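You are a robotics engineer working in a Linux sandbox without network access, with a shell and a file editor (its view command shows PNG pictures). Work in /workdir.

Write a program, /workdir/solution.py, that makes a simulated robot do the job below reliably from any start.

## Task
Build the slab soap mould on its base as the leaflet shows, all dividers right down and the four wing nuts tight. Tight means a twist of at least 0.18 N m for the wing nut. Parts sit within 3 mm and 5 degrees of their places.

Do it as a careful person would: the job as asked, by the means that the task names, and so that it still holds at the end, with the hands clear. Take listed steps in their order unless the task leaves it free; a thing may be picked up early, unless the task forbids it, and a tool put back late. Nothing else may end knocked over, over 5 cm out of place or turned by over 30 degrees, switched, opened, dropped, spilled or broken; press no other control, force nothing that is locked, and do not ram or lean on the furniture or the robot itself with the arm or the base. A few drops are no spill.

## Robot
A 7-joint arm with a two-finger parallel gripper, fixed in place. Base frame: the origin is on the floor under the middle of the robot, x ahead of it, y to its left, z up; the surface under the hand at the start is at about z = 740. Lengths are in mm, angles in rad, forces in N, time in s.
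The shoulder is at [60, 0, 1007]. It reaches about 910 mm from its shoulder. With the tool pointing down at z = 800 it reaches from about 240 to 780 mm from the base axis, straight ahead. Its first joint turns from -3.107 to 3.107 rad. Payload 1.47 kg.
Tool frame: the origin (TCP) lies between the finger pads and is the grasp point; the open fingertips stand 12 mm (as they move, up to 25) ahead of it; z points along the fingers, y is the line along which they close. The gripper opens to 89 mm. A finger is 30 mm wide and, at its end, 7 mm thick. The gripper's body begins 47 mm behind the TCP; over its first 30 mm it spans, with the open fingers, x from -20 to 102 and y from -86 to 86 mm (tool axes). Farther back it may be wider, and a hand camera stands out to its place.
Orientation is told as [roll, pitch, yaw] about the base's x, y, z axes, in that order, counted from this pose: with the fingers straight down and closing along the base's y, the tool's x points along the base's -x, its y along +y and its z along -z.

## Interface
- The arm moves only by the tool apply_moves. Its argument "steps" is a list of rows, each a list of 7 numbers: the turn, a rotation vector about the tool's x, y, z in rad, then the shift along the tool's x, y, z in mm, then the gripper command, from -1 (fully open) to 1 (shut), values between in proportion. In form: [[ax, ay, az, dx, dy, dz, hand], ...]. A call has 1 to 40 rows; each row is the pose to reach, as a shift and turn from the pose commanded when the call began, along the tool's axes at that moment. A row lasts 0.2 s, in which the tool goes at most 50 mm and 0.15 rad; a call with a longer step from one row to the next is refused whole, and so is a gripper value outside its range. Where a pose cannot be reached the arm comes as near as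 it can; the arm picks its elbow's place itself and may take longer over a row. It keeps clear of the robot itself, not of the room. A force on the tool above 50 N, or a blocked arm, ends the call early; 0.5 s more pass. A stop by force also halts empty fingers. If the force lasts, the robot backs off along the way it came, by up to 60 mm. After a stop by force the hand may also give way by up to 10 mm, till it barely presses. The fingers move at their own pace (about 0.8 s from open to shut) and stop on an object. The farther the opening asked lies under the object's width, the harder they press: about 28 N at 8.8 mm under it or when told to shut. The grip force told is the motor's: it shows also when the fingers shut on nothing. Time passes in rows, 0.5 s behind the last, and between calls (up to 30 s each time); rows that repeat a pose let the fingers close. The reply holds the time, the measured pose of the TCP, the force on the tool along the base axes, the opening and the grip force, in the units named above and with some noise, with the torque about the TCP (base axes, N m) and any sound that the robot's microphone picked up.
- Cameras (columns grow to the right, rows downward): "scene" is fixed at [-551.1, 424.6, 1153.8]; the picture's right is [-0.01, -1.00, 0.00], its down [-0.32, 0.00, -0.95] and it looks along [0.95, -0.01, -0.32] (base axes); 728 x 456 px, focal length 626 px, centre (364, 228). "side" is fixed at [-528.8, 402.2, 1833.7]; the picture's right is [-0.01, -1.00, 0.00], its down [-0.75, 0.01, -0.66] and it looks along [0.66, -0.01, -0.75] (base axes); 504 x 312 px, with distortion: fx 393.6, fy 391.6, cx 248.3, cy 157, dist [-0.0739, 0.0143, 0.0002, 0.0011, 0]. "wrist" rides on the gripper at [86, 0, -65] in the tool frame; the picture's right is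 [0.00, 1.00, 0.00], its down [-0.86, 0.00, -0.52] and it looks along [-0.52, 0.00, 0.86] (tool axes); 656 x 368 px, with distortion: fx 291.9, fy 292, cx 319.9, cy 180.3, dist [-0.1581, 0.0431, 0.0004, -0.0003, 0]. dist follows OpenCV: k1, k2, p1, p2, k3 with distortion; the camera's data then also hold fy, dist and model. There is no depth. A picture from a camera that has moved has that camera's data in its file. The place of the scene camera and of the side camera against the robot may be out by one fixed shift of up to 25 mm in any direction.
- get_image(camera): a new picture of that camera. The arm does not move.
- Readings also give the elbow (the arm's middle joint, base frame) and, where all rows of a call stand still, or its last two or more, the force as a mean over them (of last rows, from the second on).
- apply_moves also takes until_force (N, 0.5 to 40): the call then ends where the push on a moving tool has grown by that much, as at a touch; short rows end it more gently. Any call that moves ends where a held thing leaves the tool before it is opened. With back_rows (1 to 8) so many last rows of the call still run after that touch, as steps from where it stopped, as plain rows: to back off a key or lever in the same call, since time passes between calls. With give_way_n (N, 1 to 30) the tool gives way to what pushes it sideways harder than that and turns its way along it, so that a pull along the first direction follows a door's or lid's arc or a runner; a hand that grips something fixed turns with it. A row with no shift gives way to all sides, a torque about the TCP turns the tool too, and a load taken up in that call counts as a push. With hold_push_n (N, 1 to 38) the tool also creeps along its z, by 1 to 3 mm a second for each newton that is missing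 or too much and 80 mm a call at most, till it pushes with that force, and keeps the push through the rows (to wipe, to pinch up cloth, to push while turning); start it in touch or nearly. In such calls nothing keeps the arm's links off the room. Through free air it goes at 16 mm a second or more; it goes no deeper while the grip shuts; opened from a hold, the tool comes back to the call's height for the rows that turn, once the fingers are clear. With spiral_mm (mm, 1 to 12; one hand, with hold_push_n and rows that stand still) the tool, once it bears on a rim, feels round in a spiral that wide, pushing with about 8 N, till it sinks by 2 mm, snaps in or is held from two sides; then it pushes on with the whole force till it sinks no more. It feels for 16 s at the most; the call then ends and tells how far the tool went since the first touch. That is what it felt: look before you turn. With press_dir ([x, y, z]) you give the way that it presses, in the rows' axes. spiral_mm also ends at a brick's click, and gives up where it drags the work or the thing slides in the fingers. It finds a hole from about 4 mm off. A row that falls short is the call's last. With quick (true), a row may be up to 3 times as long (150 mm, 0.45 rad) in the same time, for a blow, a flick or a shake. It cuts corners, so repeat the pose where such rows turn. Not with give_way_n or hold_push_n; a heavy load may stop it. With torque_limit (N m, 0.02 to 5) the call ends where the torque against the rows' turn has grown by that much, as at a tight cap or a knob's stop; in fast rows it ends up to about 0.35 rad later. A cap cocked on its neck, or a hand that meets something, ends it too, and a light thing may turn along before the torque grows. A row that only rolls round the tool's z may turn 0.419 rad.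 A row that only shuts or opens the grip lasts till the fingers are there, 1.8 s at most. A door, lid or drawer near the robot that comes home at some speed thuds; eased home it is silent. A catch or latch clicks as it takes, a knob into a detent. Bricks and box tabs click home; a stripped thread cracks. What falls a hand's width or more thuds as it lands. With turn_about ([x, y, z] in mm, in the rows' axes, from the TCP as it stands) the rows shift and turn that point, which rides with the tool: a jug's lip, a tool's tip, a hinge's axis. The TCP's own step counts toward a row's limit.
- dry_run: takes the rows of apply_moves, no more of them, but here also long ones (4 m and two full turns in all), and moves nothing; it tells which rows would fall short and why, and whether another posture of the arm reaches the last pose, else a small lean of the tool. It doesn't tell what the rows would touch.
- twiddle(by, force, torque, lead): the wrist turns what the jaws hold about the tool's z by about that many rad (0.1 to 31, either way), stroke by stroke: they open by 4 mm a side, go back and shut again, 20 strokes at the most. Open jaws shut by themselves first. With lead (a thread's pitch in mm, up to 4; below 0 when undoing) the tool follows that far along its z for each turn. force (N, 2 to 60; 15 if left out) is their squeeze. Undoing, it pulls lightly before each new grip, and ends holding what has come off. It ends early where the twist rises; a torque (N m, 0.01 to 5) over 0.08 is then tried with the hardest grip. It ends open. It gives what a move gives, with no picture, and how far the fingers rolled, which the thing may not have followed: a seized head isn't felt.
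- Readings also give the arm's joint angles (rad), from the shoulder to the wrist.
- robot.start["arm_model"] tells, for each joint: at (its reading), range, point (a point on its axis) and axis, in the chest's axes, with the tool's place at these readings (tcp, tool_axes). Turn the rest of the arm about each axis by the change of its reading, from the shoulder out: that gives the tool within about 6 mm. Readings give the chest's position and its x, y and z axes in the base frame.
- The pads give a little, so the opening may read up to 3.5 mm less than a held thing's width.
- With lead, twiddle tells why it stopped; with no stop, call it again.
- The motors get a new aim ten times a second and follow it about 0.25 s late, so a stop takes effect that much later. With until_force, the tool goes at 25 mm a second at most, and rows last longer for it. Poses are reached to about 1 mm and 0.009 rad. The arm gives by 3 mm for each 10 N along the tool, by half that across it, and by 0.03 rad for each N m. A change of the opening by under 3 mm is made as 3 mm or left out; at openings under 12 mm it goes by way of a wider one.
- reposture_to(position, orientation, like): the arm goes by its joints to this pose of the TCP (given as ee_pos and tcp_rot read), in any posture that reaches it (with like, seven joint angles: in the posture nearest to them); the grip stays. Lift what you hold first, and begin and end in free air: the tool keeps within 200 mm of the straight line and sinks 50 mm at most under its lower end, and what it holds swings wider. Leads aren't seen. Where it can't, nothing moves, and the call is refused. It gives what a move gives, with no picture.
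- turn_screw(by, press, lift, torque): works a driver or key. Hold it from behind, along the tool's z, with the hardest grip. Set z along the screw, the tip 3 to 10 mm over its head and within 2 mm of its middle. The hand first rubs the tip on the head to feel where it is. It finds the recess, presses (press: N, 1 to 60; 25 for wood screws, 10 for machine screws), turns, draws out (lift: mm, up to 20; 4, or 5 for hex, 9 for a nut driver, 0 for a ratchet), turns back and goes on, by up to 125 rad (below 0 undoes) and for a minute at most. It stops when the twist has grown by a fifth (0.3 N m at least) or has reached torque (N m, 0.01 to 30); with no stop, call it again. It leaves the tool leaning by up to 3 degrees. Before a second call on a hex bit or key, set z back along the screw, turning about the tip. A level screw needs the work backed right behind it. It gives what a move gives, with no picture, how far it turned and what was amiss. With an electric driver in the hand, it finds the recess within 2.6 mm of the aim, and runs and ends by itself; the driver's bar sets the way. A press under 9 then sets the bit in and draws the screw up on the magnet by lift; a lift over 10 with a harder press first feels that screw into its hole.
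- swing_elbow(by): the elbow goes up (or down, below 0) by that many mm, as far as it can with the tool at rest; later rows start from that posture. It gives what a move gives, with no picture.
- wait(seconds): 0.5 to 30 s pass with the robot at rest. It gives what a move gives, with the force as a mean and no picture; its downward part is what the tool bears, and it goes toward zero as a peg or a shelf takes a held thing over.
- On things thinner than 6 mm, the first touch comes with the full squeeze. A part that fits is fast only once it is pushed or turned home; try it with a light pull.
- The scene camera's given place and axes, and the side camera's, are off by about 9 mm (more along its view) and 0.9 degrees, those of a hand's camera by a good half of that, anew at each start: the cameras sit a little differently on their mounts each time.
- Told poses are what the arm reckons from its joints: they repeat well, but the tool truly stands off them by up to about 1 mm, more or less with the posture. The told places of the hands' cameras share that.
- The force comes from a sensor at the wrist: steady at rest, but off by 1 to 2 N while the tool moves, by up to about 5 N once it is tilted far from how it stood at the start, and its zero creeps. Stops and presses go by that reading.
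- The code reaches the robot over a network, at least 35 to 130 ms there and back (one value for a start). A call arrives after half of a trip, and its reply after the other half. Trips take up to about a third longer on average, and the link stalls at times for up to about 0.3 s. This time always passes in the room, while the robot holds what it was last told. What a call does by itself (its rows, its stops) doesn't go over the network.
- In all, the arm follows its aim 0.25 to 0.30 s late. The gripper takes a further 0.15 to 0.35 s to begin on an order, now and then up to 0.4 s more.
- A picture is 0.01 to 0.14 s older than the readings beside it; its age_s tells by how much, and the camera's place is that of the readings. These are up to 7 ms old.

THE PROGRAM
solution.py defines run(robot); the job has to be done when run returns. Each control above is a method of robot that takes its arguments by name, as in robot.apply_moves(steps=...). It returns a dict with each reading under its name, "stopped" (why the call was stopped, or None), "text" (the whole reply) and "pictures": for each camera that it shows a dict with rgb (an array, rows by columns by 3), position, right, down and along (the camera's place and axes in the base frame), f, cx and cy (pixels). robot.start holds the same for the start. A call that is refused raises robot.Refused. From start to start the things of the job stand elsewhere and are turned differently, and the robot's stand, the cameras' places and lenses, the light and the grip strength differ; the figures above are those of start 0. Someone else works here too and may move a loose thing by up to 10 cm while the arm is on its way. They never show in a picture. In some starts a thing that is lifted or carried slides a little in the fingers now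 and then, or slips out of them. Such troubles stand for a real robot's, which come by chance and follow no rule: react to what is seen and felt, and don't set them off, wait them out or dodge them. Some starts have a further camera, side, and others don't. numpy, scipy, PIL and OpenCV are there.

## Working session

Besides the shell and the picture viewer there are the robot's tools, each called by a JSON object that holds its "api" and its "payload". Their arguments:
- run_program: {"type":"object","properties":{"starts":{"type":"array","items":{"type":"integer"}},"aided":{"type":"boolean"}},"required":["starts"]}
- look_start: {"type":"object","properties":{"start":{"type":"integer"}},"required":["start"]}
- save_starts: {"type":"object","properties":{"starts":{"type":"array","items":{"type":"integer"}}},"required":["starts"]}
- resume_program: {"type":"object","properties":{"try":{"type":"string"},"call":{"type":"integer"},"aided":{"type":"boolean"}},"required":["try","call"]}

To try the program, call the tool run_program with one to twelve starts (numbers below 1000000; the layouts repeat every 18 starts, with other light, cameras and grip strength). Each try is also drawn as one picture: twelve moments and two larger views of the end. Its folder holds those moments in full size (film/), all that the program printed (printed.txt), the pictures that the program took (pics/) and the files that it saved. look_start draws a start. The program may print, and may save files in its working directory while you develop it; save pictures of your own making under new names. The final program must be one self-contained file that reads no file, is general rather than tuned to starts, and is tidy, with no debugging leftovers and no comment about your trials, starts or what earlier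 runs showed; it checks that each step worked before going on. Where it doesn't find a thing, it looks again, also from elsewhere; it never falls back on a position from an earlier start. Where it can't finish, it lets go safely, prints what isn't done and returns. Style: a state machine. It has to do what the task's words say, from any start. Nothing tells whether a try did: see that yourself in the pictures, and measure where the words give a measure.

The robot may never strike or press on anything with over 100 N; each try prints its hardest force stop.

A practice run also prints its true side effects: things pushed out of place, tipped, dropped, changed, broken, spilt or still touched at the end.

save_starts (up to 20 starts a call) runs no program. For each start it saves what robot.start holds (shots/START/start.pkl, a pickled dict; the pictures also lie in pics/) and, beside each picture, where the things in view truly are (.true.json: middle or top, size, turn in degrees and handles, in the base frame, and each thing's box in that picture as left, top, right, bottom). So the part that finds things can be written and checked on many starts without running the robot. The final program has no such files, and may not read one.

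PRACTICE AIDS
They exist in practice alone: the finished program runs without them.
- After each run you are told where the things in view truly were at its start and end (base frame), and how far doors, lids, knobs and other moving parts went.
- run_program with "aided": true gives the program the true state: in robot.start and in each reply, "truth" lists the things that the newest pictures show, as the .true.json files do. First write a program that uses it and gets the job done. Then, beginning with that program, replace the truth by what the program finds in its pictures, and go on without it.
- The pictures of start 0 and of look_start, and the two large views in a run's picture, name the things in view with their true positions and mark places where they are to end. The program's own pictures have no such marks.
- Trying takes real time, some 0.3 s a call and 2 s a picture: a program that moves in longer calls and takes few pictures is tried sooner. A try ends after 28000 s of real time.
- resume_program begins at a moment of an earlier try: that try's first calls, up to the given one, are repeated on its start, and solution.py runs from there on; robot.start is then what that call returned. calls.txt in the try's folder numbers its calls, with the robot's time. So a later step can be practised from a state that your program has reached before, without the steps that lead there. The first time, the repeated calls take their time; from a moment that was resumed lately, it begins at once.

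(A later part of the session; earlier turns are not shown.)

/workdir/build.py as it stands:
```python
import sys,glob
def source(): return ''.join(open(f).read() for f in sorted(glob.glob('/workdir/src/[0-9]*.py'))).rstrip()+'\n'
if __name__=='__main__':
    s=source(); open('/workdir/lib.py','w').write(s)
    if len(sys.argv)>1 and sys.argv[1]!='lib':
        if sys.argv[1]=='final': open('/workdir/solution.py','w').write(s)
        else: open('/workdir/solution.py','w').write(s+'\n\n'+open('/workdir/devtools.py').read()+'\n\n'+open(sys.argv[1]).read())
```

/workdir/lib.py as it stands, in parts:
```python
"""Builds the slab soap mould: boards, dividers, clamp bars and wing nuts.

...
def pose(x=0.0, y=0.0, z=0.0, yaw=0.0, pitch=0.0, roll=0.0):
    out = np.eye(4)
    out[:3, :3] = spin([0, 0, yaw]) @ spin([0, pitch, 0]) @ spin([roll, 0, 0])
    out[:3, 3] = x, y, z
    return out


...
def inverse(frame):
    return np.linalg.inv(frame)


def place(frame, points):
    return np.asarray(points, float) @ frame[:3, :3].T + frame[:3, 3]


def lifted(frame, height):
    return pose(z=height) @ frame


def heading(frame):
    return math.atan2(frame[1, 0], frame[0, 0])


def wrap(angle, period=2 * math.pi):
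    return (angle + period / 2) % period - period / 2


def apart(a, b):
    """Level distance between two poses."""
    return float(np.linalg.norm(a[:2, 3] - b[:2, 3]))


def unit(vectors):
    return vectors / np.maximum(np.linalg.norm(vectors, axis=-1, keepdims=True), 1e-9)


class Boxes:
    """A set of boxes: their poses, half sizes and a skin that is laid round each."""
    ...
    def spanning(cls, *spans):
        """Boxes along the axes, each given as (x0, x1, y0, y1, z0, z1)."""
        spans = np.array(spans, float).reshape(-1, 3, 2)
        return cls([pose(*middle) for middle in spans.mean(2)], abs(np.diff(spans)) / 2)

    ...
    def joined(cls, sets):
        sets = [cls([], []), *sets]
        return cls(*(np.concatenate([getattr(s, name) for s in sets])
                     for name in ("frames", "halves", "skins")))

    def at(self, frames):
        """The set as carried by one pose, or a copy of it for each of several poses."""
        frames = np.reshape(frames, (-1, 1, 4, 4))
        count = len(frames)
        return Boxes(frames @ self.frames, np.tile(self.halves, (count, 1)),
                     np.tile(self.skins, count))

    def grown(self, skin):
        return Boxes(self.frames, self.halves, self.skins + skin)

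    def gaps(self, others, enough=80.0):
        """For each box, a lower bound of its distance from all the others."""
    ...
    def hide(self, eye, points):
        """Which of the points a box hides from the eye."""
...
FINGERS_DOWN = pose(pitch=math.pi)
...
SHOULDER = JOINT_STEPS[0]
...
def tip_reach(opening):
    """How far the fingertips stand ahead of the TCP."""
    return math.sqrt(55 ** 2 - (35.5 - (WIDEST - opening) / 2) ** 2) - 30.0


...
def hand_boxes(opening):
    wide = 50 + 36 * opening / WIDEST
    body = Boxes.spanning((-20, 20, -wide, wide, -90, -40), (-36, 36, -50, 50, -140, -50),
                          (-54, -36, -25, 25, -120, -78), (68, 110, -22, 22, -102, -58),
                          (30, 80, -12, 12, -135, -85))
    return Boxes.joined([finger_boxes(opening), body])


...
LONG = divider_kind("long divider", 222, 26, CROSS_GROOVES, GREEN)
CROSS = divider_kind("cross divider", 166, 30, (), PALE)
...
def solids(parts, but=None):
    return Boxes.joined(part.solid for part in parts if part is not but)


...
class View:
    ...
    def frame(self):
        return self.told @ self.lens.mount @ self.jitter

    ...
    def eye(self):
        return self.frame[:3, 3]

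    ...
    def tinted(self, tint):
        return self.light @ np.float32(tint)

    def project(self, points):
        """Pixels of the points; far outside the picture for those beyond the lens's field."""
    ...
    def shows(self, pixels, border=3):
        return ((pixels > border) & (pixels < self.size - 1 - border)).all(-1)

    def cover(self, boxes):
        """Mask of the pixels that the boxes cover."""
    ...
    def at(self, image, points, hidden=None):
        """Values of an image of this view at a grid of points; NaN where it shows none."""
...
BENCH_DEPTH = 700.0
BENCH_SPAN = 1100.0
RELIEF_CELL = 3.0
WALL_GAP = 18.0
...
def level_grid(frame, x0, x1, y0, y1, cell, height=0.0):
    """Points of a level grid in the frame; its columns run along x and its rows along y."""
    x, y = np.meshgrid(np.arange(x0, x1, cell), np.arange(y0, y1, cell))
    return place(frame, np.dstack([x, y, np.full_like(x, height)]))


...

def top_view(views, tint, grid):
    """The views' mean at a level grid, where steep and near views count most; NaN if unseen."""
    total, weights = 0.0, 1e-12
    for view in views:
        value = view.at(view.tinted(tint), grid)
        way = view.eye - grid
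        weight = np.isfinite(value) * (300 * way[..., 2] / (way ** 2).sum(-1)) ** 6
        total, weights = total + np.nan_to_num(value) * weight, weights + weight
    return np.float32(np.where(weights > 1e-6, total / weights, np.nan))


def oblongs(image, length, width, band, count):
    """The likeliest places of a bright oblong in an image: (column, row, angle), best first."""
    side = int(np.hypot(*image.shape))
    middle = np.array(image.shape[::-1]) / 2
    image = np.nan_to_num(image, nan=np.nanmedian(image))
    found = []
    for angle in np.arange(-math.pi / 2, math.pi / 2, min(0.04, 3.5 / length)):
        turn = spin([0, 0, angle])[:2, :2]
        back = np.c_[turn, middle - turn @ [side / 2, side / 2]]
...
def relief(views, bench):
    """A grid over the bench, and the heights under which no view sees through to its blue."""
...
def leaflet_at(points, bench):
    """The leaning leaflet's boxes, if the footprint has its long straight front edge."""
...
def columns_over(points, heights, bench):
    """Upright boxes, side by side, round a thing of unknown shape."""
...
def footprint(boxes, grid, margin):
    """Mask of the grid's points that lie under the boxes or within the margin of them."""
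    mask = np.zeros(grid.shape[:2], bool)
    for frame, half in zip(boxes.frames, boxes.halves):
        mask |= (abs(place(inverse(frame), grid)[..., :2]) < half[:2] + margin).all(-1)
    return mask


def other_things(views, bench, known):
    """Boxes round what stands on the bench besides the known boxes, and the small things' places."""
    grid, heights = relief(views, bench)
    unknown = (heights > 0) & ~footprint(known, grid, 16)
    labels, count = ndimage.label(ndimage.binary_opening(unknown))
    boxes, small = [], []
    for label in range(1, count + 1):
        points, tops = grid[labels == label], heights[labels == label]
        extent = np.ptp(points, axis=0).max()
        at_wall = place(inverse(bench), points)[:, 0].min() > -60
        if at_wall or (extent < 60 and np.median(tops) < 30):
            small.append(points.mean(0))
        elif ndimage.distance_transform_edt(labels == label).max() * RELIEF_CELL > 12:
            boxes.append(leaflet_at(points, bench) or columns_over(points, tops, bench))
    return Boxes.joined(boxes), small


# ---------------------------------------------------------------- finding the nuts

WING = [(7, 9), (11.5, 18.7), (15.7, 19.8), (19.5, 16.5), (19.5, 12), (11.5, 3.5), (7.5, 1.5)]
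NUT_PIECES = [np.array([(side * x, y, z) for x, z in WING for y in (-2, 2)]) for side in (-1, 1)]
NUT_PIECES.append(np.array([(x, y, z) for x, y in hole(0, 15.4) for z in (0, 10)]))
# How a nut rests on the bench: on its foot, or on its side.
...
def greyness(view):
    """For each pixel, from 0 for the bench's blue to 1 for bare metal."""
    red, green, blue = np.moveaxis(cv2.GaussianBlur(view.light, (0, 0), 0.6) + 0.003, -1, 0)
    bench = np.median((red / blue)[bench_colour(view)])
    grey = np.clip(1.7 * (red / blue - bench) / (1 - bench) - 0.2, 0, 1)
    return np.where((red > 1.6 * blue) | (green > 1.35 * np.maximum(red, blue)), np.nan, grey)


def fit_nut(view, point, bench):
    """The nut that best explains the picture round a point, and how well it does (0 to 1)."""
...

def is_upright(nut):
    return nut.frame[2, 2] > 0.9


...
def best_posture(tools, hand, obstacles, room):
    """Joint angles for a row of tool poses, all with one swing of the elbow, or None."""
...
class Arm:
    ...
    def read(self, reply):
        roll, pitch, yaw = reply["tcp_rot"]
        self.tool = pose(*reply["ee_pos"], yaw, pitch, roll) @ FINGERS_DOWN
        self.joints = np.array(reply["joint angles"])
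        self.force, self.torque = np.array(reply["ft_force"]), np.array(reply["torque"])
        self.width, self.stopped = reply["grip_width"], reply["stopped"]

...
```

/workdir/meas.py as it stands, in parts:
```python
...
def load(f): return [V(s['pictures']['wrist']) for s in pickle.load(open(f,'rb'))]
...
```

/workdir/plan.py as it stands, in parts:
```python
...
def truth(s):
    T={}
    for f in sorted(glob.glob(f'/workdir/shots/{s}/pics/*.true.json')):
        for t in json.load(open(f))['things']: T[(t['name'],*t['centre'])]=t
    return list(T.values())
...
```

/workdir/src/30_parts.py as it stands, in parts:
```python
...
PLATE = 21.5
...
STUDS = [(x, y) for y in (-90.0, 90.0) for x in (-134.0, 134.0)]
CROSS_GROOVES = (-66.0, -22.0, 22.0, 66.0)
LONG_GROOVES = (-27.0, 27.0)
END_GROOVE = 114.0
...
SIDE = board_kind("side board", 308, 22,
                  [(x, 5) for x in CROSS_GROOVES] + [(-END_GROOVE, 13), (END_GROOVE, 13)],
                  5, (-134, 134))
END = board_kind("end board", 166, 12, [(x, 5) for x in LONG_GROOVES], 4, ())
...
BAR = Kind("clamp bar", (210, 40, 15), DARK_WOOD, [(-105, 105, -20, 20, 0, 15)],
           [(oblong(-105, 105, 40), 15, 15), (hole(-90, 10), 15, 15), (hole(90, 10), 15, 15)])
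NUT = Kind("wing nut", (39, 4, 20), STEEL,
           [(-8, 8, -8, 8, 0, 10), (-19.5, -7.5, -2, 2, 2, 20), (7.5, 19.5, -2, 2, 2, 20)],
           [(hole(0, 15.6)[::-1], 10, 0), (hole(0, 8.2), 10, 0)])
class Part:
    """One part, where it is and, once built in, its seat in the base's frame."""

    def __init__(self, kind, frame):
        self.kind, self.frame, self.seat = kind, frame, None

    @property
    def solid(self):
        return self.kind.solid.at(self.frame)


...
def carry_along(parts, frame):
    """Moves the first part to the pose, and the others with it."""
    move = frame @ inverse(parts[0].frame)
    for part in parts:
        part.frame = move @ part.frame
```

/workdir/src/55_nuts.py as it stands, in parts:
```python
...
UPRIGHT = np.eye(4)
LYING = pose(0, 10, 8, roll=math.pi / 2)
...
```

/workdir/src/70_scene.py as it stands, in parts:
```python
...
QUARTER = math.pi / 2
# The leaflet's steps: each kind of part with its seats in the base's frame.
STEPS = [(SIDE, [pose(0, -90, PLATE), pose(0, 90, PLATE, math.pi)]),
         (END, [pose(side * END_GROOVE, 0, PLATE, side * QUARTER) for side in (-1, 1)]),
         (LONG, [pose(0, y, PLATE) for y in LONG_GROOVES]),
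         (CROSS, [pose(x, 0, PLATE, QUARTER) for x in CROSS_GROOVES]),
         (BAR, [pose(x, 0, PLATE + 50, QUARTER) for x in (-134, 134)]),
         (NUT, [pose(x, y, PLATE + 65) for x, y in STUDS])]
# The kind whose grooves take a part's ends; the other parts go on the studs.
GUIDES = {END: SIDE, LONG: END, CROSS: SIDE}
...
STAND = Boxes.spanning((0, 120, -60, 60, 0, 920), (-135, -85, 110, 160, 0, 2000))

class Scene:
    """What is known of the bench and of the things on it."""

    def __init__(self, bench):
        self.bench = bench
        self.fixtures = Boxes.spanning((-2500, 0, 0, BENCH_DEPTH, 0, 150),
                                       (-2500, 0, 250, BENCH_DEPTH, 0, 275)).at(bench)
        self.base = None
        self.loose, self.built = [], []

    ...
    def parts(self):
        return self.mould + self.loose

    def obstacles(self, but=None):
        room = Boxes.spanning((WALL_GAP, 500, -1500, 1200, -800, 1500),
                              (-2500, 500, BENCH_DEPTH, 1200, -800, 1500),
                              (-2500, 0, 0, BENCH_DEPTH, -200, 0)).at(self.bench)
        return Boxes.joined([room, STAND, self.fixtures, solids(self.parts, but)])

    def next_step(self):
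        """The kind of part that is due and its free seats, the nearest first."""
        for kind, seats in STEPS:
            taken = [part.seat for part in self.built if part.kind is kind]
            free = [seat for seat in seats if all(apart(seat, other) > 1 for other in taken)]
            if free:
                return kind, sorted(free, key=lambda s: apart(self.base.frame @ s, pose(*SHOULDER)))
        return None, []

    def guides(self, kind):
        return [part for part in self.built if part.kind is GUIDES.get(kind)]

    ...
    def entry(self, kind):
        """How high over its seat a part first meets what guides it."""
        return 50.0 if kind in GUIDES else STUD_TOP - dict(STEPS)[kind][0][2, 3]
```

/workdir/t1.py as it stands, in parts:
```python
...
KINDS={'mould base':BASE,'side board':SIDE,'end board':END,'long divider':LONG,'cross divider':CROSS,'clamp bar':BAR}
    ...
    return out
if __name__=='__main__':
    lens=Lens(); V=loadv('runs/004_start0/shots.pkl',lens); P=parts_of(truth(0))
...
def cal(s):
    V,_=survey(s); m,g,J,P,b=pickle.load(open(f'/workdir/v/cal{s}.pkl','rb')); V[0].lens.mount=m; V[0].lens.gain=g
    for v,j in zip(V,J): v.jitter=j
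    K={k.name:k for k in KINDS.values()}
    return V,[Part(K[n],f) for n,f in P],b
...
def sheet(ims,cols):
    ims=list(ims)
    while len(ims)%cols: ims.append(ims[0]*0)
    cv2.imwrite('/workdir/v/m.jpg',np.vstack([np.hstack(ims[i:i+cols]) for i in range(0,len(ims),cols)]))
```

```bash
cd /workdir; cp -r src src_v1; python3 - <<'E'
import re
p='src/50_finding.py'; s=open(p).read()
a=s.index('def top_view'); b=s.index('def oblongs')
s=s[:a]+'''def blend(views, values, grid):
    """The mean of the views' values at a level grid; steep and near views count most."""
    total, weights = 0.0, 1e-12
    for view, value in zip(views, values):
        way = view.eye - grid
        weight = np.isfinite(value) * (300 * way[..., 2] / (way ** 2).sum(-1)) ** 6
        total, weights = total + np.nan_to_num(value) * weight, weights + weight
    return np.float32(np.where(weights > 1e-6, total / weights, np.nan))


def top_view(views, tint, grid):
    """What the views show at a level grid, under a tint; NaN where none shows it."""
    return blend(views, (view.at(view.tinted(tint), grid) for view in views), grid)


'''+s[b:]
a=s.index('def other_things')
s=s[:a]+'''def other_things(views, bench, known):
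    """Boxes round the leaflet, and round whatever else stands besides the known boxes."""
    grid, heights = relief(views, bench)
    unknown = (heights > 0) & ~footprint(known, grid, 16)
    labels, count = ndimage.label(ndimage.binary_opening(unknown))
    leaflets, clutter = [], []
    for label in range(1, count + 1):
        points, tops = grid[labels == label], heights[labels == label]
        is_small = np.ptp(points, axis=0).max() < 60 and np.median(tops) < 30
        is_thin = ndimage.distance_transform_edt(labels == label).max() * RELIEF_CELL <= 12
        is_wall = place(inverse(bench), points)[:, 0].min() > -60
        if is_small or is_thin or is_wall:
            continue
        leaflet = leaflet_at(points, bench)
        if leaflet:
            leaflets.append(leaflet)
        else:
            clutter.append(columns_over(points, tops, bench))
    return Boxes.joined(leaflets), Boxes.joined(clutter)


'''
open(p,'w').write(s)
p='src/55_nuts.py'; s=open(p).read()
a=s.index('def is_upright')
s=s[:a]+'''def find_nuts(count, views, bench, known):
    """Looks for up to so many nuts on the bench, outside the known boxes."""
    cell = 2.0
    grid = level_grid(bench, -BENCH_SPAN, -4, 4, BENCH_DEPTH - 140, cell, 8.0)
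    seen = (view.at(greyness(view), grid, view.cover(known.grown(2))) for view in views)
    grey = np.nan_to_num(blend(views, seen, grid)) > 0.45
    labels, blobs = ndimage.label(ndimage.binary_dilation(grey, iterations=2))
    rated = []
    for label in range(1, blobs + 1):
        points = grid[grey & (labels == label)]
        if 90 < len(points) * cell ** 2 < 900 and np.ptp(points, axis=0).max() < 65:
            middle = points.mean(0)
            showing = [view for view in views if view.shows(view.project(middle), 15)
                       and not Boxes.joined([known, view.hand]).hide(view.eye, middle[None])[0]]
            showing.sort(key=lambda view: unit(middle - view.eye)[2])
            fits = [fit_nut(view, middle, bench) for view in showing[:2]]
            rated += sorted(fits, key=lambda pair: -pair[1])[:1]
    nuts = []
    for nut, overlap in sorted(rated, key=lambda pair: -pair[1]):
        if overlap > 0.45 and all(apart(nut.frame, other.frame) > 20 for other in nuts):
            nuts.append(nut)
    return nuts[:count]


def is_upright(nut):
    return nut.frame[2, 2] > 0.9


'''
open(p,'w').write(s)
E
python3 build.py lib; cat > t9.py <<'E'
from t1 import *
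import lib,sys
from plan import truth
log=[]
_f=lib.fit_nut
def f(v,p,b):
    n,q=_f(v,p,b); log.append((tuple(place(inverse(b),n.frame[:3,3])[:2].round().astype(int).tolist()),'U' if is_upright(n) else 'L',round(q,2))); return n,q
lib.fit_nut=f
for s in map(int,sys.argv[1:]):
    V,P,b=cal(s); t=time.time(); log.clear()
    known=Boxes.joined([solids(P)]+[Boxes.spanning((-60,60,-24,24,-6,6)).at(p.frame) for p in P if p.kind in(LONG,CROSS)])
    L,C=other_things(V,b,known)
    N=find_nuts(4,V,b,Boxes.joined([known,L,C])); T=[x for x in truth(s) if x['name']=='wing nut']
    e=[]
    for x in T:
        n=min(N,key=lambda n:np.linalg.norm(place(n.frame,[0,0,10])[:2]-x['centre'][:2]))
        e.append((round(float(np.linalg.norm(place(n.frame,[0,0,10])[:2]-x['centre'][:2])),1),bool(is_upright(n))==(x['tilt']<20),round(float(wrap(np.degrees(heading(n.frame))-x['yaw'],180)))))
    print(s,len(N),e,round(time.time()-t,1)); print('     ',' '.join(f'{a}{b}{c}' for a,b,c in log).replace(', ',','))
E
python3 t9.py 0 1 2 3 5 6 7 8 9 10 11 12 13 14 15 16 17
```

```text
0 4 [(0.5, True, -4), (1.3, True, 1), (2.4, True, -1)] 4.9
      (-175,39)L0.76 (-175,40)L0.77 (-60,69)L0.77 (-59,70)L0.8 (-88,124)U0.72 (-87,124)U0.74 (0,208)L0.73 (1,208)L0.65 (-600,341)L0.53 (-593,358)L0.6
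1 4 [(2.7, True, 0), (3.7, True, -1), (3.8, True, 0)] 4.3
      (-87,37)U0.71 (-85,36)U0.65 (-142,59)L0.79 (-141,58)L0.77 (-67,102)U0.7 (-66,101)U0.68 (-19,218)L0.72 (-18,219)L0.72
2 4 [(0.7, True, -1), (0.7, True, 2), (0.8, True, 0)] 4.5
      (-161,45)U0.71 (-161,45)U0.72 (-84,50)L0.82 (-83,49)L0.79 (-121,103)L0.79 (-120,103)L0.8 (-167,127)U0.74 (-167,127)U0.76
3 4 [(1.8, True, -1), (1.0, True, -1), (1.2, True, 0)] 5.5
      (-9,-18)L0.04 (-28,-1)L0.14 (-56,76)L0.77 (-55,76)L0.76 (-211,143)U0.71 (-211,143)U0.73 (-144,150)U0.71 (-143,149)U0.73 (-78,165)L0.72 (-78,165)L0.75 (-671,210)L0.26 (-660,202)U0.43 (-831,201)L0.34 (-837,212)L0.34 (-656,309)U0.42 (-661,293)U0.39
5 4 [(0.7, True, 0), (1.3, True, -4), (1.3, True, -1)] 3.2
      (-94,48)U0.73 (-93,47)U0.71 (-21,87)L0.77 (-16,97)L0.76 (-108,124)U0.73 (-106,123)U0.73 (-163,167)U0.71 (-162,166)U0.71 (-1097,486)U0.66
6 4 [(2.6, True, 0), (46.3, False, 10), (2.9, True, -1)] 3.5
      (-114,39)L0.8 (-113,38)L0.78 (-36,98)U0.69 (-34,97)U0.64 (-70,121)L0.77 (-69,121)L0.77 (-137,150)U0.71 (-136,149)U0.72 (-58,236)L0.55 (-1111,584)U0.72
7 4 [(1.1, True, -1), (1.4, True, 1), (1.4, True, -1)] 4.1
      (-49,52)L0.76 (-48,52)L0.74 (-121,51)U0.65 (-120,51)U0.57 (-44,137)L0.78 (-43,137)L0.77 (-113,146)U0.72 (-112,145)U0.68 (-1057,310)U0.44 (-1051,295)L0.41
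8 4 [(0.7, True, -2), (1.9, True, 0), (1.5, True, -2)] 4.3
      (-92,102)U0.73 (-91,102)U0.67 (-223,122)L0.77 (-222,122)L0.76 (-46,157)U0.75 (-45,156)U0.68 (-23,221)L0.74 (-23,221)L0.73 (-572,287)L0.49 (-573,280)L0.5
9 4 [(2.8, True, 0), (3.4, True, 0), (1.4, True, 1)] 3.0
      (-33,-8)U0.0 (-44,45)L0.61 (-38,40)U0.71 (-39,39)U0.72 (-103,44)U0.69 (-103,44)U0.72 (-231,123)L0.79 (-231,123)L0.76 (-116,128)U0.74 (-116,129)U0.72
10 4 [(1.5, True, 0), (1.4, True, 0), (0.9, True, 0)] 5.1
      (-15,42)L0.78 (-15,41)L0.77 (-94,51)U0.7 (-93,50)U0.57 (-53,125)U0.73 (-52,124)U0.74 (-175,152)U0.71 (-174,152)U0.7 (-812,296)L0.35 (-818,295)L0.36
11 4 [(0.6, True, -1), (1.5, True, -1), (1.3, True, -1)] 5.0
      (-65,92)L0.77 (-65,92)L0.74 (-178,148)U0.72 (-177,147)U0.71 (-878,178)L0.61 (-873,134)L0.62 (-232,174)U0.71 (-231,174)U0.72 (-39,171)L0.76 (-38,171)L0.76 (-1105,578)U0.68
12 4 [(2.9, True, 0), (1.6, True, 2), (1.4, True, -1)] 3.5
      (-25,-12)U0.0 (-19,-11)U0.0 (-30,52)L0.77 (-28,51)L0.76 (-87,52)U0.68 (-86,51)U0.61 (-127,88)U0.72 (-126,87)U0.66 (-8,199)L0.73 (-8,199)L0.75 (-310,300)L0.48 (-305,299)L0.48
13 4 [(1.0, True, -1), (0.5, True, 0), (0.8, True, -1)] 3.0
      (-48,47)L0.79 (-49,47)L0.8 (-48,47)L0.79 (-48,47)L0.8 (-102,108)U0.72 (-101,108)U0.66 (-42,143)L0.77 (-42,143)L0.77 (-197,162)U0.71 (-196,161)U0.67
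14 4 [(1.4, True, -1), (1.8, True, 1), (1.1, True, 0)] 3.0
      (-64,18)L0.77 (-62,18)L0.79 (-131,43)L0.77 (-131,43)L0.78 (-62,95)L0.77 (-61,95)L0.76 (-877,178)L0.6 (-878,178)L0.63 (-8,227)L0.75 (-7,228)L0.72
15 4 [(0.9, True, 0), (2.0, True, 0), (1.9, True, 1)] 3.7
      (-126,44)U0.73 (-124,43)U0.65 (-50,46)U0.73 (-49,45)U0.71 (-107,106)U0.73 (-106,106)U0.73 (-36,135)L0.77 (-36,135)L0.79 (-76,255)L0.53 (-71,260)L0.52
16 4 [(1.3, True, 0), (2.5, True, 2), (1.1, True, -1)] 3.2
      (-51,80)U0.59 (-47,80)U0.38 (-170,103)L0.79 (-170,103)L0.74 (-250,112)U0.7 (-249,112)U0.7 (-34,138)L0.75 (-25,141)U0.66 (-759,178)L0.34 (-761,177)U0.37
17 4 [(1.5, True, 0), (1.3, True, 0), (1.0, True, -1)] 4.8
      (-39,51)L0.79 (-39,51)L0.74 (-79,72)U0.71 (-78,72)U0.63 (-177,133)U0.71 (-176,132)U0.67 (-71,146)U0.72 (-70,146)U0.64 (-826,151)L0.35 (-806,161)U0.48 (-807,219)L0.39 (-814,217)U0.44 (-591,299)L0.5 (-589,324)L0.53 (-1096,585)L0.63 (-1110,584)L0.67
```

```bash
cd /workdir; python3 - <<'E'
p='src/55_nuts.py'; s=open(p).read()
s=s.replace('''            showing = [view for view in views if view.shows(view.project(middle), 15)
                       and not Boxes.joined([known, view.hand]).hide(view.eye, middle[None])[0]]
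''','''            showing = [view for view in views if view.shows(view.project(middle), 15)
                       and unit(view.eye - middle)[2] > 0.8
                       and not Boxes.joined([known, view.hand]).hide(view.eye, middle[None])[0]]
''').replace('overlap > 0.45 and','overlap > 0.58 and')
open(p,'w').write(s)

p='src/70_scene.py'; s=open(p).read()
s=s.replace('''        self.fixtures = Boxes.spanning((-2500, 0, 0, BENCH_DEPTH, 0, 150),
                                       (-2500, 0, 250, BENCH_DEPTH, 0, 275)).at(bench)
        self.base = None
''','''        self.rack = self.leaflet = Boxes([], [])
        self.clutter = Boxes.spanning((-2500, 0, 0, BENCH_DEPTH, 0, 150),
                                      (-2500, 0, 250, BENCH_DEPTH, 0, 275)).at(bench)
        self.base = None
''')
a=s.index('    def obstacles'); b=s.index('    def next_step')
s=s[:a]+'''    def obstacles(self, but=None, sunk=0.0):
        """All that the arm has to avoid; the clutter, whose height is a bound, can be sunk."""
        room = Boxes.spanning((WALL_GAP, 500, -1500, 1200, -800, 1500),
                              (-2500, 500, BENCH_DEPTH, 1200, -800, 1500),
                              (-2500, 0, 0, BENCH_DEPTH, -200, 0)).at(self.bench)
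        return Boxes.joined([room, STAND, self.rack, self.leaflet, self.clutter.at(pose(z=-sunk)),
                             solids(self.parts, but)])

    def is_free(self, boxes, but, margin):
        """Whether the boxes stand over the bench and clear of all things but the given parts."""
        others = Boxes.joined([self.rack, self.leaflet, self.clutter,
                               solids(part for part in self.parts if part not in but)])
        local = inverse(self.bench) @ boxes.frames
        extent = np.einsum("nij,nj->ni", abs(local[:, :2, :3]), boxes.halves)
        return (boxes.gaps(others).min() > margin and (local[:, 0, 3] + extent[:, 0]).max() < -margin
                and (local[:, 1, 3] - extent[:, 1]).min() > margin)

    def free_seats(self, kind):
        """The seats for a kind of part that are not yet taken, the nearest first."""
        taken = [part.seat for part in self.built if part.kind is kind]
        free = [seat for seat in SEATS[kind] if all(apart(seat, other) > 1 for other in taken)]
        return sorted(free, key=lambda seat: reach_to(self.base.frame @ seat))

    def due(self):
        """The kind of part that is to be built in next, or None."""
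        return next((kind for kind in SEATS if self.free_seats(kind)), None)

'''+s[s.index('    def guides'):]
s=s.replace("STUD_TOP - dict(STEPS)[kind][0][2, 3]","STUD_TOP - SEATS[kind][0][2, 3]")
a=s.index('STEPS = ['); b=s.index('# The kind whose')
s=s[:a]+'''SEATS = {SIDE: [pose(0, -90, PLATE), pose(0, 90, PLATE, math.pi)],
         END: [pose(side * END_GROOVE, 0, PLATE, side * QUARTER) for side in (-1, 1)],
         LONG: [pose(0, y, PLATE) for y in LONG_GROOVES],
         CROSS: [pose(x, 0, PLATE, QUARTER) for x in CROSS_GROOVES],
         BAR: [pose(x, 0, PLATE + 50, QUARTER) for x in (-134, 134)],
         NUT: [pose(x, y, PLATE + 65) for x, y in STUDS]}
'''+s[b:]
s=s.replace('''class Scene:''','''def reach_to(frame):
    return apart(frame, pose(*SHOULDER))


def bearing_of(point):
    return math.atan2(point[1] - SHOULDER[1], point[0] - SHOULDER[0])


class Scene:''')
open(p,'w').write(s)
E
cat > src/75_grasps.py <<'E'
# ---------------------------------------------------------------- planning grips and places

PITCHES = (0.0, 0.17, -0.17, 0.35, -0.35, 0.52, -0.52)
# Where the fingertips may take a part: places along it, and their height over its underside.
HOLDS = {SIDE: [(x, 22) for x in (0, 30, -30, 60, -60)],
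         END: [(x, z) for z in (24, 34) for x in (0, 25, -25, 50, -50, 68, -68)],
         LONG: [(0, 40), (44, 24), (-44, 24)],
         CROSS: [(0, 40)],
         BAR: [(x, 2.5) for x in (0, 25, -25, 50, -50)]}
PLAY = 11.0
LIFT = 65.0
HOVER = 22.0
NUT_SPAN = NUT.size[0]
# The last joint's angle at which the hand begins to turn a nut.
FIRST_ROLL = -1.7


class Grip:
    """The tool's pose in a part's frame, and the part's width between the pads."""

    def __init__(self, tips, width):
        self.tool = tips @ FINGERS_DOWN @ pose(z=-tip_reach(width))
        self.width, self.hand = width, hand_boxes(width + PLAY)

    def pinched(self, tool):
        """The tool's pose nearest to the given one in which the pads lie flat on the part."""
        across = self.tool[:3, 1]
        flat = np.eye(3) - np.outer(across, across)
        ahead = unit(flat @ tool[:3, 2])
        origin = self.tool[:3, 3] + flat @ (tool[:3, 3] - self.tool[:3, 3])
        return np.vstack([np.c_[np.cross(across, ahead), across, ahead, origin], [0, 0, 0, 1]])


def leaning_grips(holds, pitches=PITCHES, frame=np.eye(4)):
    """Grips for holds (x, y, z, yaw, width), upright ones first, with the tips off the bench."""
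    rated = []
    for (x, y, z, yaw, width), pitch, flip in itertools.product(holds, pitches, (0, math.pi)):
        tips = pose(x, y, max(z, 2.5 + 15 * abs(math.sin(pitch))), yaw + flip, pitch)
        rated.append((abs(x) / 3 + 2 * abs(z - holds[0][2]) + 60 * abs(pitch),
                      Grip(frame @ tips, width)))
    return [grip for _, grip in sorted(rated, key=lambda pair: pair[0])]


GRIPS = {kind: leaning_grips([(x, 0, z, 0, kind.size[1]) for x, z in holds])
         for kind, holds in HOLDS.items()}
GRIPS[NUT] = leaning_grips([(0, 0, 11, 0, 4)], [0.0])
UPRIGHT_NUT_GRIPS = leaning_grips([(0, 0, 4, QUARTER, NUT_SPAN), (0, 0, 3, 0, 16)])
LYING_NUT_GRIPS = leaning_grips([(0, -4.25, 3, QUARTER, NUT_SPAN), (0, 0, 3, 0, 20)],
                                frame=inverse(LYING))
# A lying nut is taken by its wing tips and let go so nearly upright that it falls on its foot.
RIGHTING = Grip(inverse(LYING) @ pose(0, -4.25, 8, QUARTER, -0.175) @ pose(-4, 0, -3), NUT_SPAN)
NEARLY_UPRIGHT = pose(z=3.5, roll=0.384)
HANDLES = leaning_grips([(0, 0, 32, 0, SIDE.size[1])], [0.0])


class Transfer:
    """How a part gets to a goal: the grip, and the arm's postures over both ends."""

    def __init__(self, part, grip, over_part, goal, over_goal, seat=None, flip=None):
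        self.part, self.grip, self.over_part = part, grip, over_part
        self.goal, self.over_goal, self.seat, self.flip = goal, over_goal, seat, flip
        self.hold = grip.tool


class Planner:
    """Finds grips and places that the arm can reach without touching anything."""

    def __init__(self, scene, part, sunk):
        self.scene, self.part = scene, part
        self.obstacles = scene.obstacles(part, sunk)

    def run_from(self, frame, grip, height):
        """The posture at the top of a clear upright run of the part from the pose, or None."""
        tool = frame @ grip.tool
        if reach_to(tool @ pose(z=-247)) > 715 or grip.hand.at(tool).gaps(self.obstacles).min() < 1:
            return None
        run = np.array([lifted(tool, rise) for rise in np.linspace(0, height, 4)])
        joints = best_posture(run, grip.hand, self.obstacles, 1.0)
        return None if joints is None else joints[-1]

    def takings(self, grips):
        """Those of the grips that can take the part where it is, each with its posture."""
        for grip in grips:
            if grip not in self.part.spurned:
                over_part = self.run_from(self.part.frame, grip, LIFT)
                if over_part is not None:
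                    yield grip, over_part

    def seating(self, grip):
        """(goal, posture, seat, flip) for the first free seat that the grip allows, or None."""
        scene, kind = self.scene, self.part.kind
        for seat in scene.free_seats(kind):
            target = scene.target(kind, seat)
            if kind is NUT:
                first = bearing_of(target[:3, 3]) - FIRST_ROLL - heading(target @ grip.tool)
                turns = [first] if self.can_screw(target @ pose(yaw=first) @ grip.tool) else []
            else:
                turns = [0.0] if kind in (SIDE, END) else [0.0, math.pi]
            for flip in (pose(yaw=turn) for turn in turns):
                over_goal = self.run_from(target @ flip, grip, scene.entry(kind) + HOVER)
                if over_goal is not None:
                    return target @ flip, over_goal, seat, flip
        return None

    def can_screw(self, tool):
        sweep = np.array([tool @ pose(yaw=roll) for roll in np.arange(-0.5, 4.1, 0.3)])
        hand = hand_boxes(NUT_SPAN + PLAY)
        return reach_to(tool) < 685 and best_posture(sweep, hand, self.obstacles, 3.0) is not None

    def free_places(self, rest):
        """Poses on the free bench for the part, resting as given, the handiest first."""
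        spots = [self.scene.bench @ pose(x, y)
                 for x in np.arange(-900, -90, 45.0) for y in np.arange(60, 400, 45.0)]
        spots.sort(key=lambda spot: abs(reach_to(spot) - 430) + apart(spot, self.part.frame) / 4)
        for spot, yaw in itertools.product(spots, np.arange(12) * math.pi / 6):
            goal = spot @ pose(yaw=yaw) @ rest
            if self.scene.is_free(self.part.kind.solid.at(goal), [self.part], 30):
                yield goal

    def direct(self):
        """The transfer of the part to a seat in one grip, or None."""
        if self.part.kind is NUT and not is_upright(self.part):
            return None
        for grip, over_part in self.takings(GRIPS[self.part.kind]):
            seating = self.seating(grip)
            if seating:
                return Transfer(self.part, grip, over_part, *seating)
        return None

    def seating_grip(self):
        """The best grip in which the part could be seated, or None."""
        return next((grip for grip in GRIPS[self.part.kind] if self.seating(grip)), None)

    def aside(self, grips, rest, next_grip, next_rest=None):
        """The transfer of the part to a free place where the next grip can take it, or None."""
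        for grip, over_part in itertools.islice(self.takings(grips), 2):
            for goal in itertools.islice(self.free_places(rest), 400):
                over_goal = self.run_from(goal, grip, LIFT - HOVER)
                later = goal if next_rest is None else goal @ inverse(rest) @ next_rest
                if over_goal is not None and self.run_from(later, next_grip, LIFT) is not None:
                    return Transfer(self.part, grip, over_part, goal, over_goal)
        return None

    def indirect(self):
        """The transfer that brings the part nearer to a state in which it can be seated."""
        part = self.part
        wanted = self.seating_grip()
        if wanted is None or part.kind in (LONG, CROSS):
            return None
        if part.kind is not NUT:
            return self.aside(GRIPS[part.kind], np.eye(4), wanted)
        if is_upright(part):
            return self.aside(UPRIGHT_NUT_GRIPS, UPRIGHT, wanted)
        return (self.aside([RIGHTING], NEARLY_UPRIGHT, wanted, UPRIGHT)
                or self.aside(LYING_NUT_GRIPS, LYING, RIGHTING))


def plan_transfer(scene, parts):
    """The best transfer for one of the parts, or None."""
    for way, sunk, part in itertools.product((Planner.direct, Planner.indirect), (0, 65), parts):
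        transfer = way(Planner(scene, part, sunk))
        if transfer:
            return transfer
    return None


def plan_slide(scene, parts):
    """The transfer of the near side board that slides the mould to where a part can be seated."""
    sides = sorted(scene.guides(END), key=lambda side: reach_to(side.frame))
    if not sides:
        return None
    handle, home = sides[0], scene.base.frame
    planner = Planner(scene, handle, 0)

    def helps(slide):
        carry_along(scene.mould, slide @ home)
        planners = [Planner(scene, part, 0) for part in parts]
        found = any(planner.seating_grip() if planner.part.kind is NUT else planner.direct()
                    for planner in planners)
        carry_along(scene.mould, home)
        return found

    for sign in (-1, 1):
        slides = (pose(*(sign * step * handle.frame[:3, 1])) for step in range(10, 160, 10))
        free = list(itertools.takewhile(
            lambda slide: scene.is_free(solids(scene.mould).at(slide), scene.mould, 8), slides))
        first = next((k for k, slide in enumerate(free) if helps(slide)), None)
        if first is not None:
            goal = free[:first + 2][-1] @ handle.frame
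            for grip, over_part in planner.takings(HANDLES):
                return Transfer(handle, grip, over_part, goal, None)
    return None


E
python3 - <<'E'
p='/workdir/src/30_parts.py'; s=open(p).read()
s=s.replace('''    """One part, where it is and, once built in, its seat in the base's frame."""

    def __init__(self, kind, frame):
        self.kind, self.frame, self.seat = kind, frame, None
''','''    """One part: where it is, the grips that failed on it, and its seat once it is built in."""

    def __init__(self, kind, frame):
        self.kind, self.frame, self.seat, self.spurned = kind, frame, None, []
''')
open(p,'w').write(s)
E
python3 build.py lib
cat > t7.py <<'E'
from t1 import *
import sys,os
def scene_of(s):
    f=f'/workdir/v/sc{s}.pkl'
    K={k.name:k for k in [*KINDS.values(),NUT]}
    if not os.path.exists(f):
        V,P,b=cal(s)
        rack=Boxes.spanning((-60,60,-24,24,-6,6)).at([p.frame for p in P if p.kind in(LONG,CROSS)])
        L,C=other_things(V,b,Boxes.joined([solids(P),rack])); P+=find_nuts(4,V,b,Boxes.joined([solids(P),rack,L,C]))
        pickle.dump((b,rack,L,C,[(p.kind.name,p.frame) for p in P]),open(f,'wb'))
    b,rack,L,C,P=pickle.load(open(f,'rb')); P=[Part(K[n],f) for n,f in P]
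    sc=Scene(b); sc.base=P[0]; sc.loose=P[1:]; sc.rack,sc.leaflet,sc.clutter=rack,L,C; return sc
def play(sc,until=None):
    out=[]
    while (k:=sc.due()) and k is not until and len(out)<40:
        ps=[p for p in sc.loose if p.kind is k]; t=time.time(); T=plan_transfer(sc,ps) or plan_slide(sc,ps); t=time.time()-t
        tt=f'<{t:.0f}s>' if t>2 else ''
        if T is None: out.append(k.name.upper()+' NONE'+tt); break
        p=T.part; tip=T.grip.tool@pose(z=tip_reach(T.grip.width)); pit=np.degrees(np.arccos(-(p.frame@T.grip.tool)[2,2].clip(-1,1)))
        d=f'({tip[0,3]:.0f},{tip[2,3]:.0f},{pit:.0f})' if abs(tip[0,3])+abs(pit)>1 else ''
        if p in sc.built: out.append(f'SLIDE{(inverse(p.frame)@T.goal)[1,3]:.0f}'+tt); carry_along(sc.mould,T.goal@inverse(p.frame)@sc.base.frame)
        elif T.seat is None:
            out.append(('right' if T.grip is RIGHTING else f'aside{T.grip.width:.0f}'+d)+str(place(inverse(sc.bench),T.goal[:3,3])[:2].round().astype(int)).replace(' ',',')+tt)
            p.frame=T.goal@inverse(NEARLY_UPRIGHT) if T.grip is RIGHTING else T.goal
        else: out.append(k.name[0]+d+tt); sc.loose.remove(p); p.frame=T.goal; p.seat=T.seat@T.flip; sc.built.append(p)
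    return out
if __name__=='__main__':
  for s in map(int,sys.argv[1:]):
    sc=scene_of(s); t=time.time(); print(s,' '.join(play(sc)),round(time.time()-t),flush=True)
E
(timeout 550 python3 t7.py 0 1 2 3 5 6 7 8 9 > v/a.txt 2>&1 &  timeout 550 python3 t7.py 10 11 12 13 14 15 16 17 > v/b.txt 2>&1; wait); cat v/a.txt v/b.txt
```

```text
0 s s e e(25,24,0) l l c c c c c c w right[-180,,150] w right[-180,,150] w aside39(0,14,20)[-135,,160] right[-180,,150] w 4
1 s s e e(50,24,10) l l c c c c c c w w right[-135,,105] w aside39(0,14,10)[-135,,115] right[-135,,105] w 4
2 s s(-30,22,0) e e l l c c c c c(-25,2,0) c(25,2,0) w w right[-180,,105] w aside39[-135,,,70] right[-135,,,60] w 4
3 s s(30,22,0) e e l l c c c c c c w w aside39[-135,,115] right[-135,,105] w right[-135,,105] w 2
5 s s e e l l c c c c c c w w w aside39(0,14,20)[-135,,160] right[-135,,150] w 3
6 s SLIDE-30<13s> s e e l(0,40,10) l c c c c c SLIDE20 c w right[-225,,,60] w SLIDE-50 right[-225,,,60] w aside39(0,5,10)[-225,,,60] w 16
7 s s e e(25,24,0) l l c c c c c c(25,2,0) w w SLIDE-30 aside39(0,14,10)[-135,,115] right[-135,,105] w SLIDE-20 aside20[-135,,115] right[-135,,105] w 3
8 s s e(50,24,0) e(0,24,30) l l c c c c c SLIDE20 c w w right[-225,,105] w SLIDE-70 SLIDE-20 SLIDE-20 SLIDE-10 SLIDE20 SLIDE-20 SLIDE20 SLIDE-20 SLIDE20 SLIDE-20 SLIDE20 SLIDE-20 SLIDE20 SLIDE-20 SLIDE20 SLIDE-20 SLIDE20 SLIDE-20 SLIDE20 SLIDE-20 SLIDE20 SLIDE-20 SLIDE20 10
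9 s s e e(50,24,10) l l c c c c c c w w right[-225,,150] w aside39(0,5,10)[-135,,105] w 5
10 s s e e(50,24,10) l l c c c c c c w w w right[-135,,150] w 4
11 s s e(25,24,0) e(25,24,10) l l c c c c c SLIDE30 c w w SLIDE-30 aside39[-180,,115] right[-180,,105] w SLIDE-40 aside39(0,14,20)[-180,,115] right[-180,,105] w 8
12 s s e(25,24,0) e(0,24,10) l l c c c c c(-50,2,0) c w w SLIDE-40 aside20(0,10,10)[-225,,,70] right[-225,,,60] w right[-225,,,60] w 4
13 s(0,22,10) SLIDE-40<6s> s e(50,34,20) e l l(0,40,10) c c c c c SLIDE20 c w w SLIDE-30 aside20[-135,,,70] right[-135,,,60] w SLIDE-80 right[-135,,,60] w 10
14 s(0,22,10) s e e(50,24,10) l l c c c c c c right[-135,,,60] w aside39[-180,,115] right[-180,,105] w aside39[-135,,,70] right[-180,,105] w SLIDE-40 SLIDE-20 SLIDE-20 SLIDE-20 SLIDE-20 SLIDE-20 SLIDE-10 SLIDE20 SLIDE-20 SLIDE20 SLIDE-20 SLIDE20 SLIDE-20 SLIDE20 SLIDE-20 SLIDE20 SLIDE-20 SLIDE20 SLIDE-20 SLIDE20 10
15 s s e e(-25,34,0) l l c c c c c c(50,2,0) w w w aside20(0,10,10)[-135,,115] right[-135,,105] w 4
16 s SLIDE-30<11s> s e e(0,24,20) l l c c c c c SLIDE30 c w w SLIDE-50 aside39[-135,,,70] right[-135,,,60] w SLIDE-50 aside39(0,14,20)[-135,,,70] right[-135,,,60] w 15
17 s s e e l l c c c c c c w w w SLIDE-30 aside39(0,14,10)[-135,,,70] right[-180,,105] w 2
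```

```bash
cd /workdir; cat > q6.py <<'E'
from t7 import *
for s in (8,14):
    sc=scene_of(s); play(sc,NUT); I=inverse(sc.bench)
    n=max([p for p in sc.loose],key=lambda p:place(I,p.frame[:3,3])[1]); print(s,place(I,n.frame[:3,3]),np.degrees(heading(I@n.frame)))
    print([(place(I,f[:3,3])[:2].round(),round(np.degrees(heading(I@f)))) for f in sc.rack.frames])
    ob=sc.obstacles(n)
    for g in LYING_NUT_GRIPS:
        h=g.hand.at(n.frame@g.tool); gp=h.gaps(ob); gr=h.gaps(sc.rack)
        print(g.width,(I@n.frame@g.tool)[:3,2].round(2),(I@n.frame@g.tool)[:2,0].round(1),gp.min().round(1),gp.argmin(),gr.min().round(1))
E
python3 q6.py | head -70; cat > q7.py <<'E'
from t1 import *
ims=[]
for s in (8,14):
    V,P,b=cal(s); c=place(b,[-30,225,8])
    for v in sorted(V,key=lambda v:-unit(v.eye-c)[2])[:2]:
        x,y=v.project(c).astype(int); ims.append(cv2.resize(np.uint8(np.clip(cv2.getRectSubPix(np.ascontiguousarray(v.rgb[...,::-1]),(120,120),(float(x),float(y)))*1.4,0,255)),None,fx=3,fy=3,interpolation=cv2.INTER_CUBIC))
sheet(ims,4)
E
python3 q7.py
```

```text
8 [-23.112 221.223   8.   ] -107.5991230643241
[(array([-112.,  258.]), -90), (array([-80., 259.]), -90), (array([-144.,  259.]), 90), (array([-176.,  259.]), -90), (array([-208.,  259.]), -90), (array([-240.,  259.]), 90)]
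39.0 [ 0. -0. -1.] [-1.   0.3] -4.8 0 -4.8
39.0 [-0.  0. -1.] [ 1.  -0.3] -56.8 9 -4.8
20 [-0. -0. -1.] [0.3 1. ] -15.0 6 -2.4
20 [ 0.  0. -1.] [-0.3 -1. ] -15.0 6 -2.4
39.0 [-0.16  0.05 -0.99] [-0.9  0.3] -26.8 8 -3.8
39.0 [ 0.16 -0.05 -0.99] [ 0.9 -0.3] -42.1 9 -6.2
39.0 [ 0.16 -0.05 -0.99] [-0.9  0.3] -6.2 0 -6.2
39.0 [-0.16  0.05 -0.99] [ 0.9 -0.3] -75.6 9 -3.8
20 [ 0.05  0.16 -0.99] [0.3 0.9] -11.6 6 -2.9
20 [-0.05 -0.16 -0.99] [-0.3 -0.9] -20.8 6 -2.3
20 [-0.05 -0.16 -0.99] [0.3 0.9] -20.8 6 -2.3
20 [ 0.05  0.16 -0.99] [-0.3 -0.9] -11.6 6 -2.9
39.0 [-0.33  0.1  -0.94] [-0.9  0.3] -48.3 8 0.7
39.0 [ 0.33 -0.1  -0.94] [ 0.9 -0.3] -23.7 9 -7.0
39.0 [ 0.33 -0.1  -0.94] [-0.9  0.3] -7.0 0 -7.0
39.0 [-0.33  0.1  -0.94] [ 0.9 -0.3] -91.6 9 0.7
20 [ 0.1   0.33 -0.94] [0.3 0.9] -7.9 6 -3.3
20 [-0.1  -0.33 -0.94] [-0.3 -0.9] -26.6 6 -2.1
20 [-0.1  -0.33 -0.94] [0.3 0.9] -26.6 6 -2.1
20 [ 0.1   0.33 -0.94] [-0.3 -0.9] -7.9 6 -3.3
39.0 [-0.47  0.15 -0.87] [-0.8  0.3] -67.9 7 4.6
39.0 [ 0.47 -0.15 -0.87] [ 0.8 -0.3] -7.3 3 -7.3
39.0 [ 0.47 -0.15 -0.87] [-0.8  0.3] -7.3 0 -7.3
39.0 [-0.47  0.15 -0.87] [ 0.8 -0.3] -102.6 9 4.6
20 [ 0.15  0.47 -0.87] [0.3 0.8] -4.5 6 -3.5
20 [-0.15 -0.47 -0.87] [-0.3 -0.8] -31.5 6 -1.7
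20 [-0.15 -0.47 -0.87] [0.3 0.8] -31.5 6 -1.7
20 [ 0.15  0.47 -0.87] [-0.3 -0.8] -4.5 6 -3.5
14 [ -7.898 227.376   8.   ] -108.70956077989517
[(array([-101.,  267.]), -89), (array([-69., 267.]), -89), (array([-133.,  267.]), -89), (array([-197.,  265.]), -89), (array([-165.,  266.]), -89), (array([-229.,  265.]), -89)]
39.0 [ 0. -0. -1.] [-0.9  0.3] -19.8 8 -1.5
39.0 [-0.  0. -1.] [ 0.9 -0.3] -71.8 9 -1.5
20 [-0. -0. -1.] [0.3 0.9] -30.3 6 1.1
20 [ 0.  0. -1.] [-0.3 -0.9] -30.3 6 1.1
39.0 [-0.16  0.05 -0.99] [-0.9  0.3] -42.1 8 -1.5
39.0 [ 0.16 -0.05 -0.99] [ 0.9 -0.3] -57.2 9 -2.9
39.0 [ 0.16 -0.05 -0.99] [-0.9  0.3] -2.9 0 -2.9
39.0 [-0.16  0.05 -0.99] [ 0.9 -0.3] -90.5 9 -1.5
20 [ 0.05  0.16 -0.99] [0.3 0.9] -26.7 6 0.5
20 [-0.05 -0.16 -0.99] [-0.3 -0.9] -36.5 6 1.2
20 [-0.05 -0.16 -0.99] [0.3 0.9] -36.5 6 1.2
20 [ 0.05  0.16 -0.99] [-0.3 -0.9] -26.7 6 0.5
39.0 [-0.32  0.11 -0.94] [-0.9  0.3] -63.4 8 1.9
39.0 [ 0.32 -0.11 -0.94] [ 0.9 -0.3] -38.9 9 -3.8
39.0 [ 0.32 -0.11 -0.94] [-0.9  0.3] -3.8 0 -3.8
39.0 [-0.32  0.11 -0.94] [ 0.9 -0.3] -106.4 9 1.9
20 [ 0.11  0.32 -0.94] [0.3 0.9] -22.8 6 0.1
20 [-0.11 -0.32 -0.94] [-0.3 -0.9] -42.6 6 1.2
20 [-0.11 -0.32 -0.94] [0.3 0.9] -42.6 6 1.2
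20 [ 0.11  0.32 -0.94] [-0.3 -0.9] -22.8 6 0.1
39.0 [-0.47  0.16 -0.87] [-0.8  0.3] -83.4 7 6.3
39.0 [ 0.47 -0.16 -0.87] [ 0.8 -0.3] -19.5 9 -4.3
39.0 [ 0.47 -0.16 -0.87] [-0.8  0.3] -4.3 0 -4.3
39.0 [-0.47  0.16 -0.87] [ 0.8 -0.3] -117.4 9 6.3
20 [ 0.16  0.47 -0.87] [0.3 0.8] -19.1 6 -0.2
20 [-0.16 -0.47 -0.87] [-0.3 -0.8] -48.3 7 0.4
20 [-0.16 -0.47 -0.87] [0.3 0.8] -48.3 7 0.4
20 [ 0.16  0.47 -0.87] [-0.3 -0.8] -19.1 6 -0.2
```

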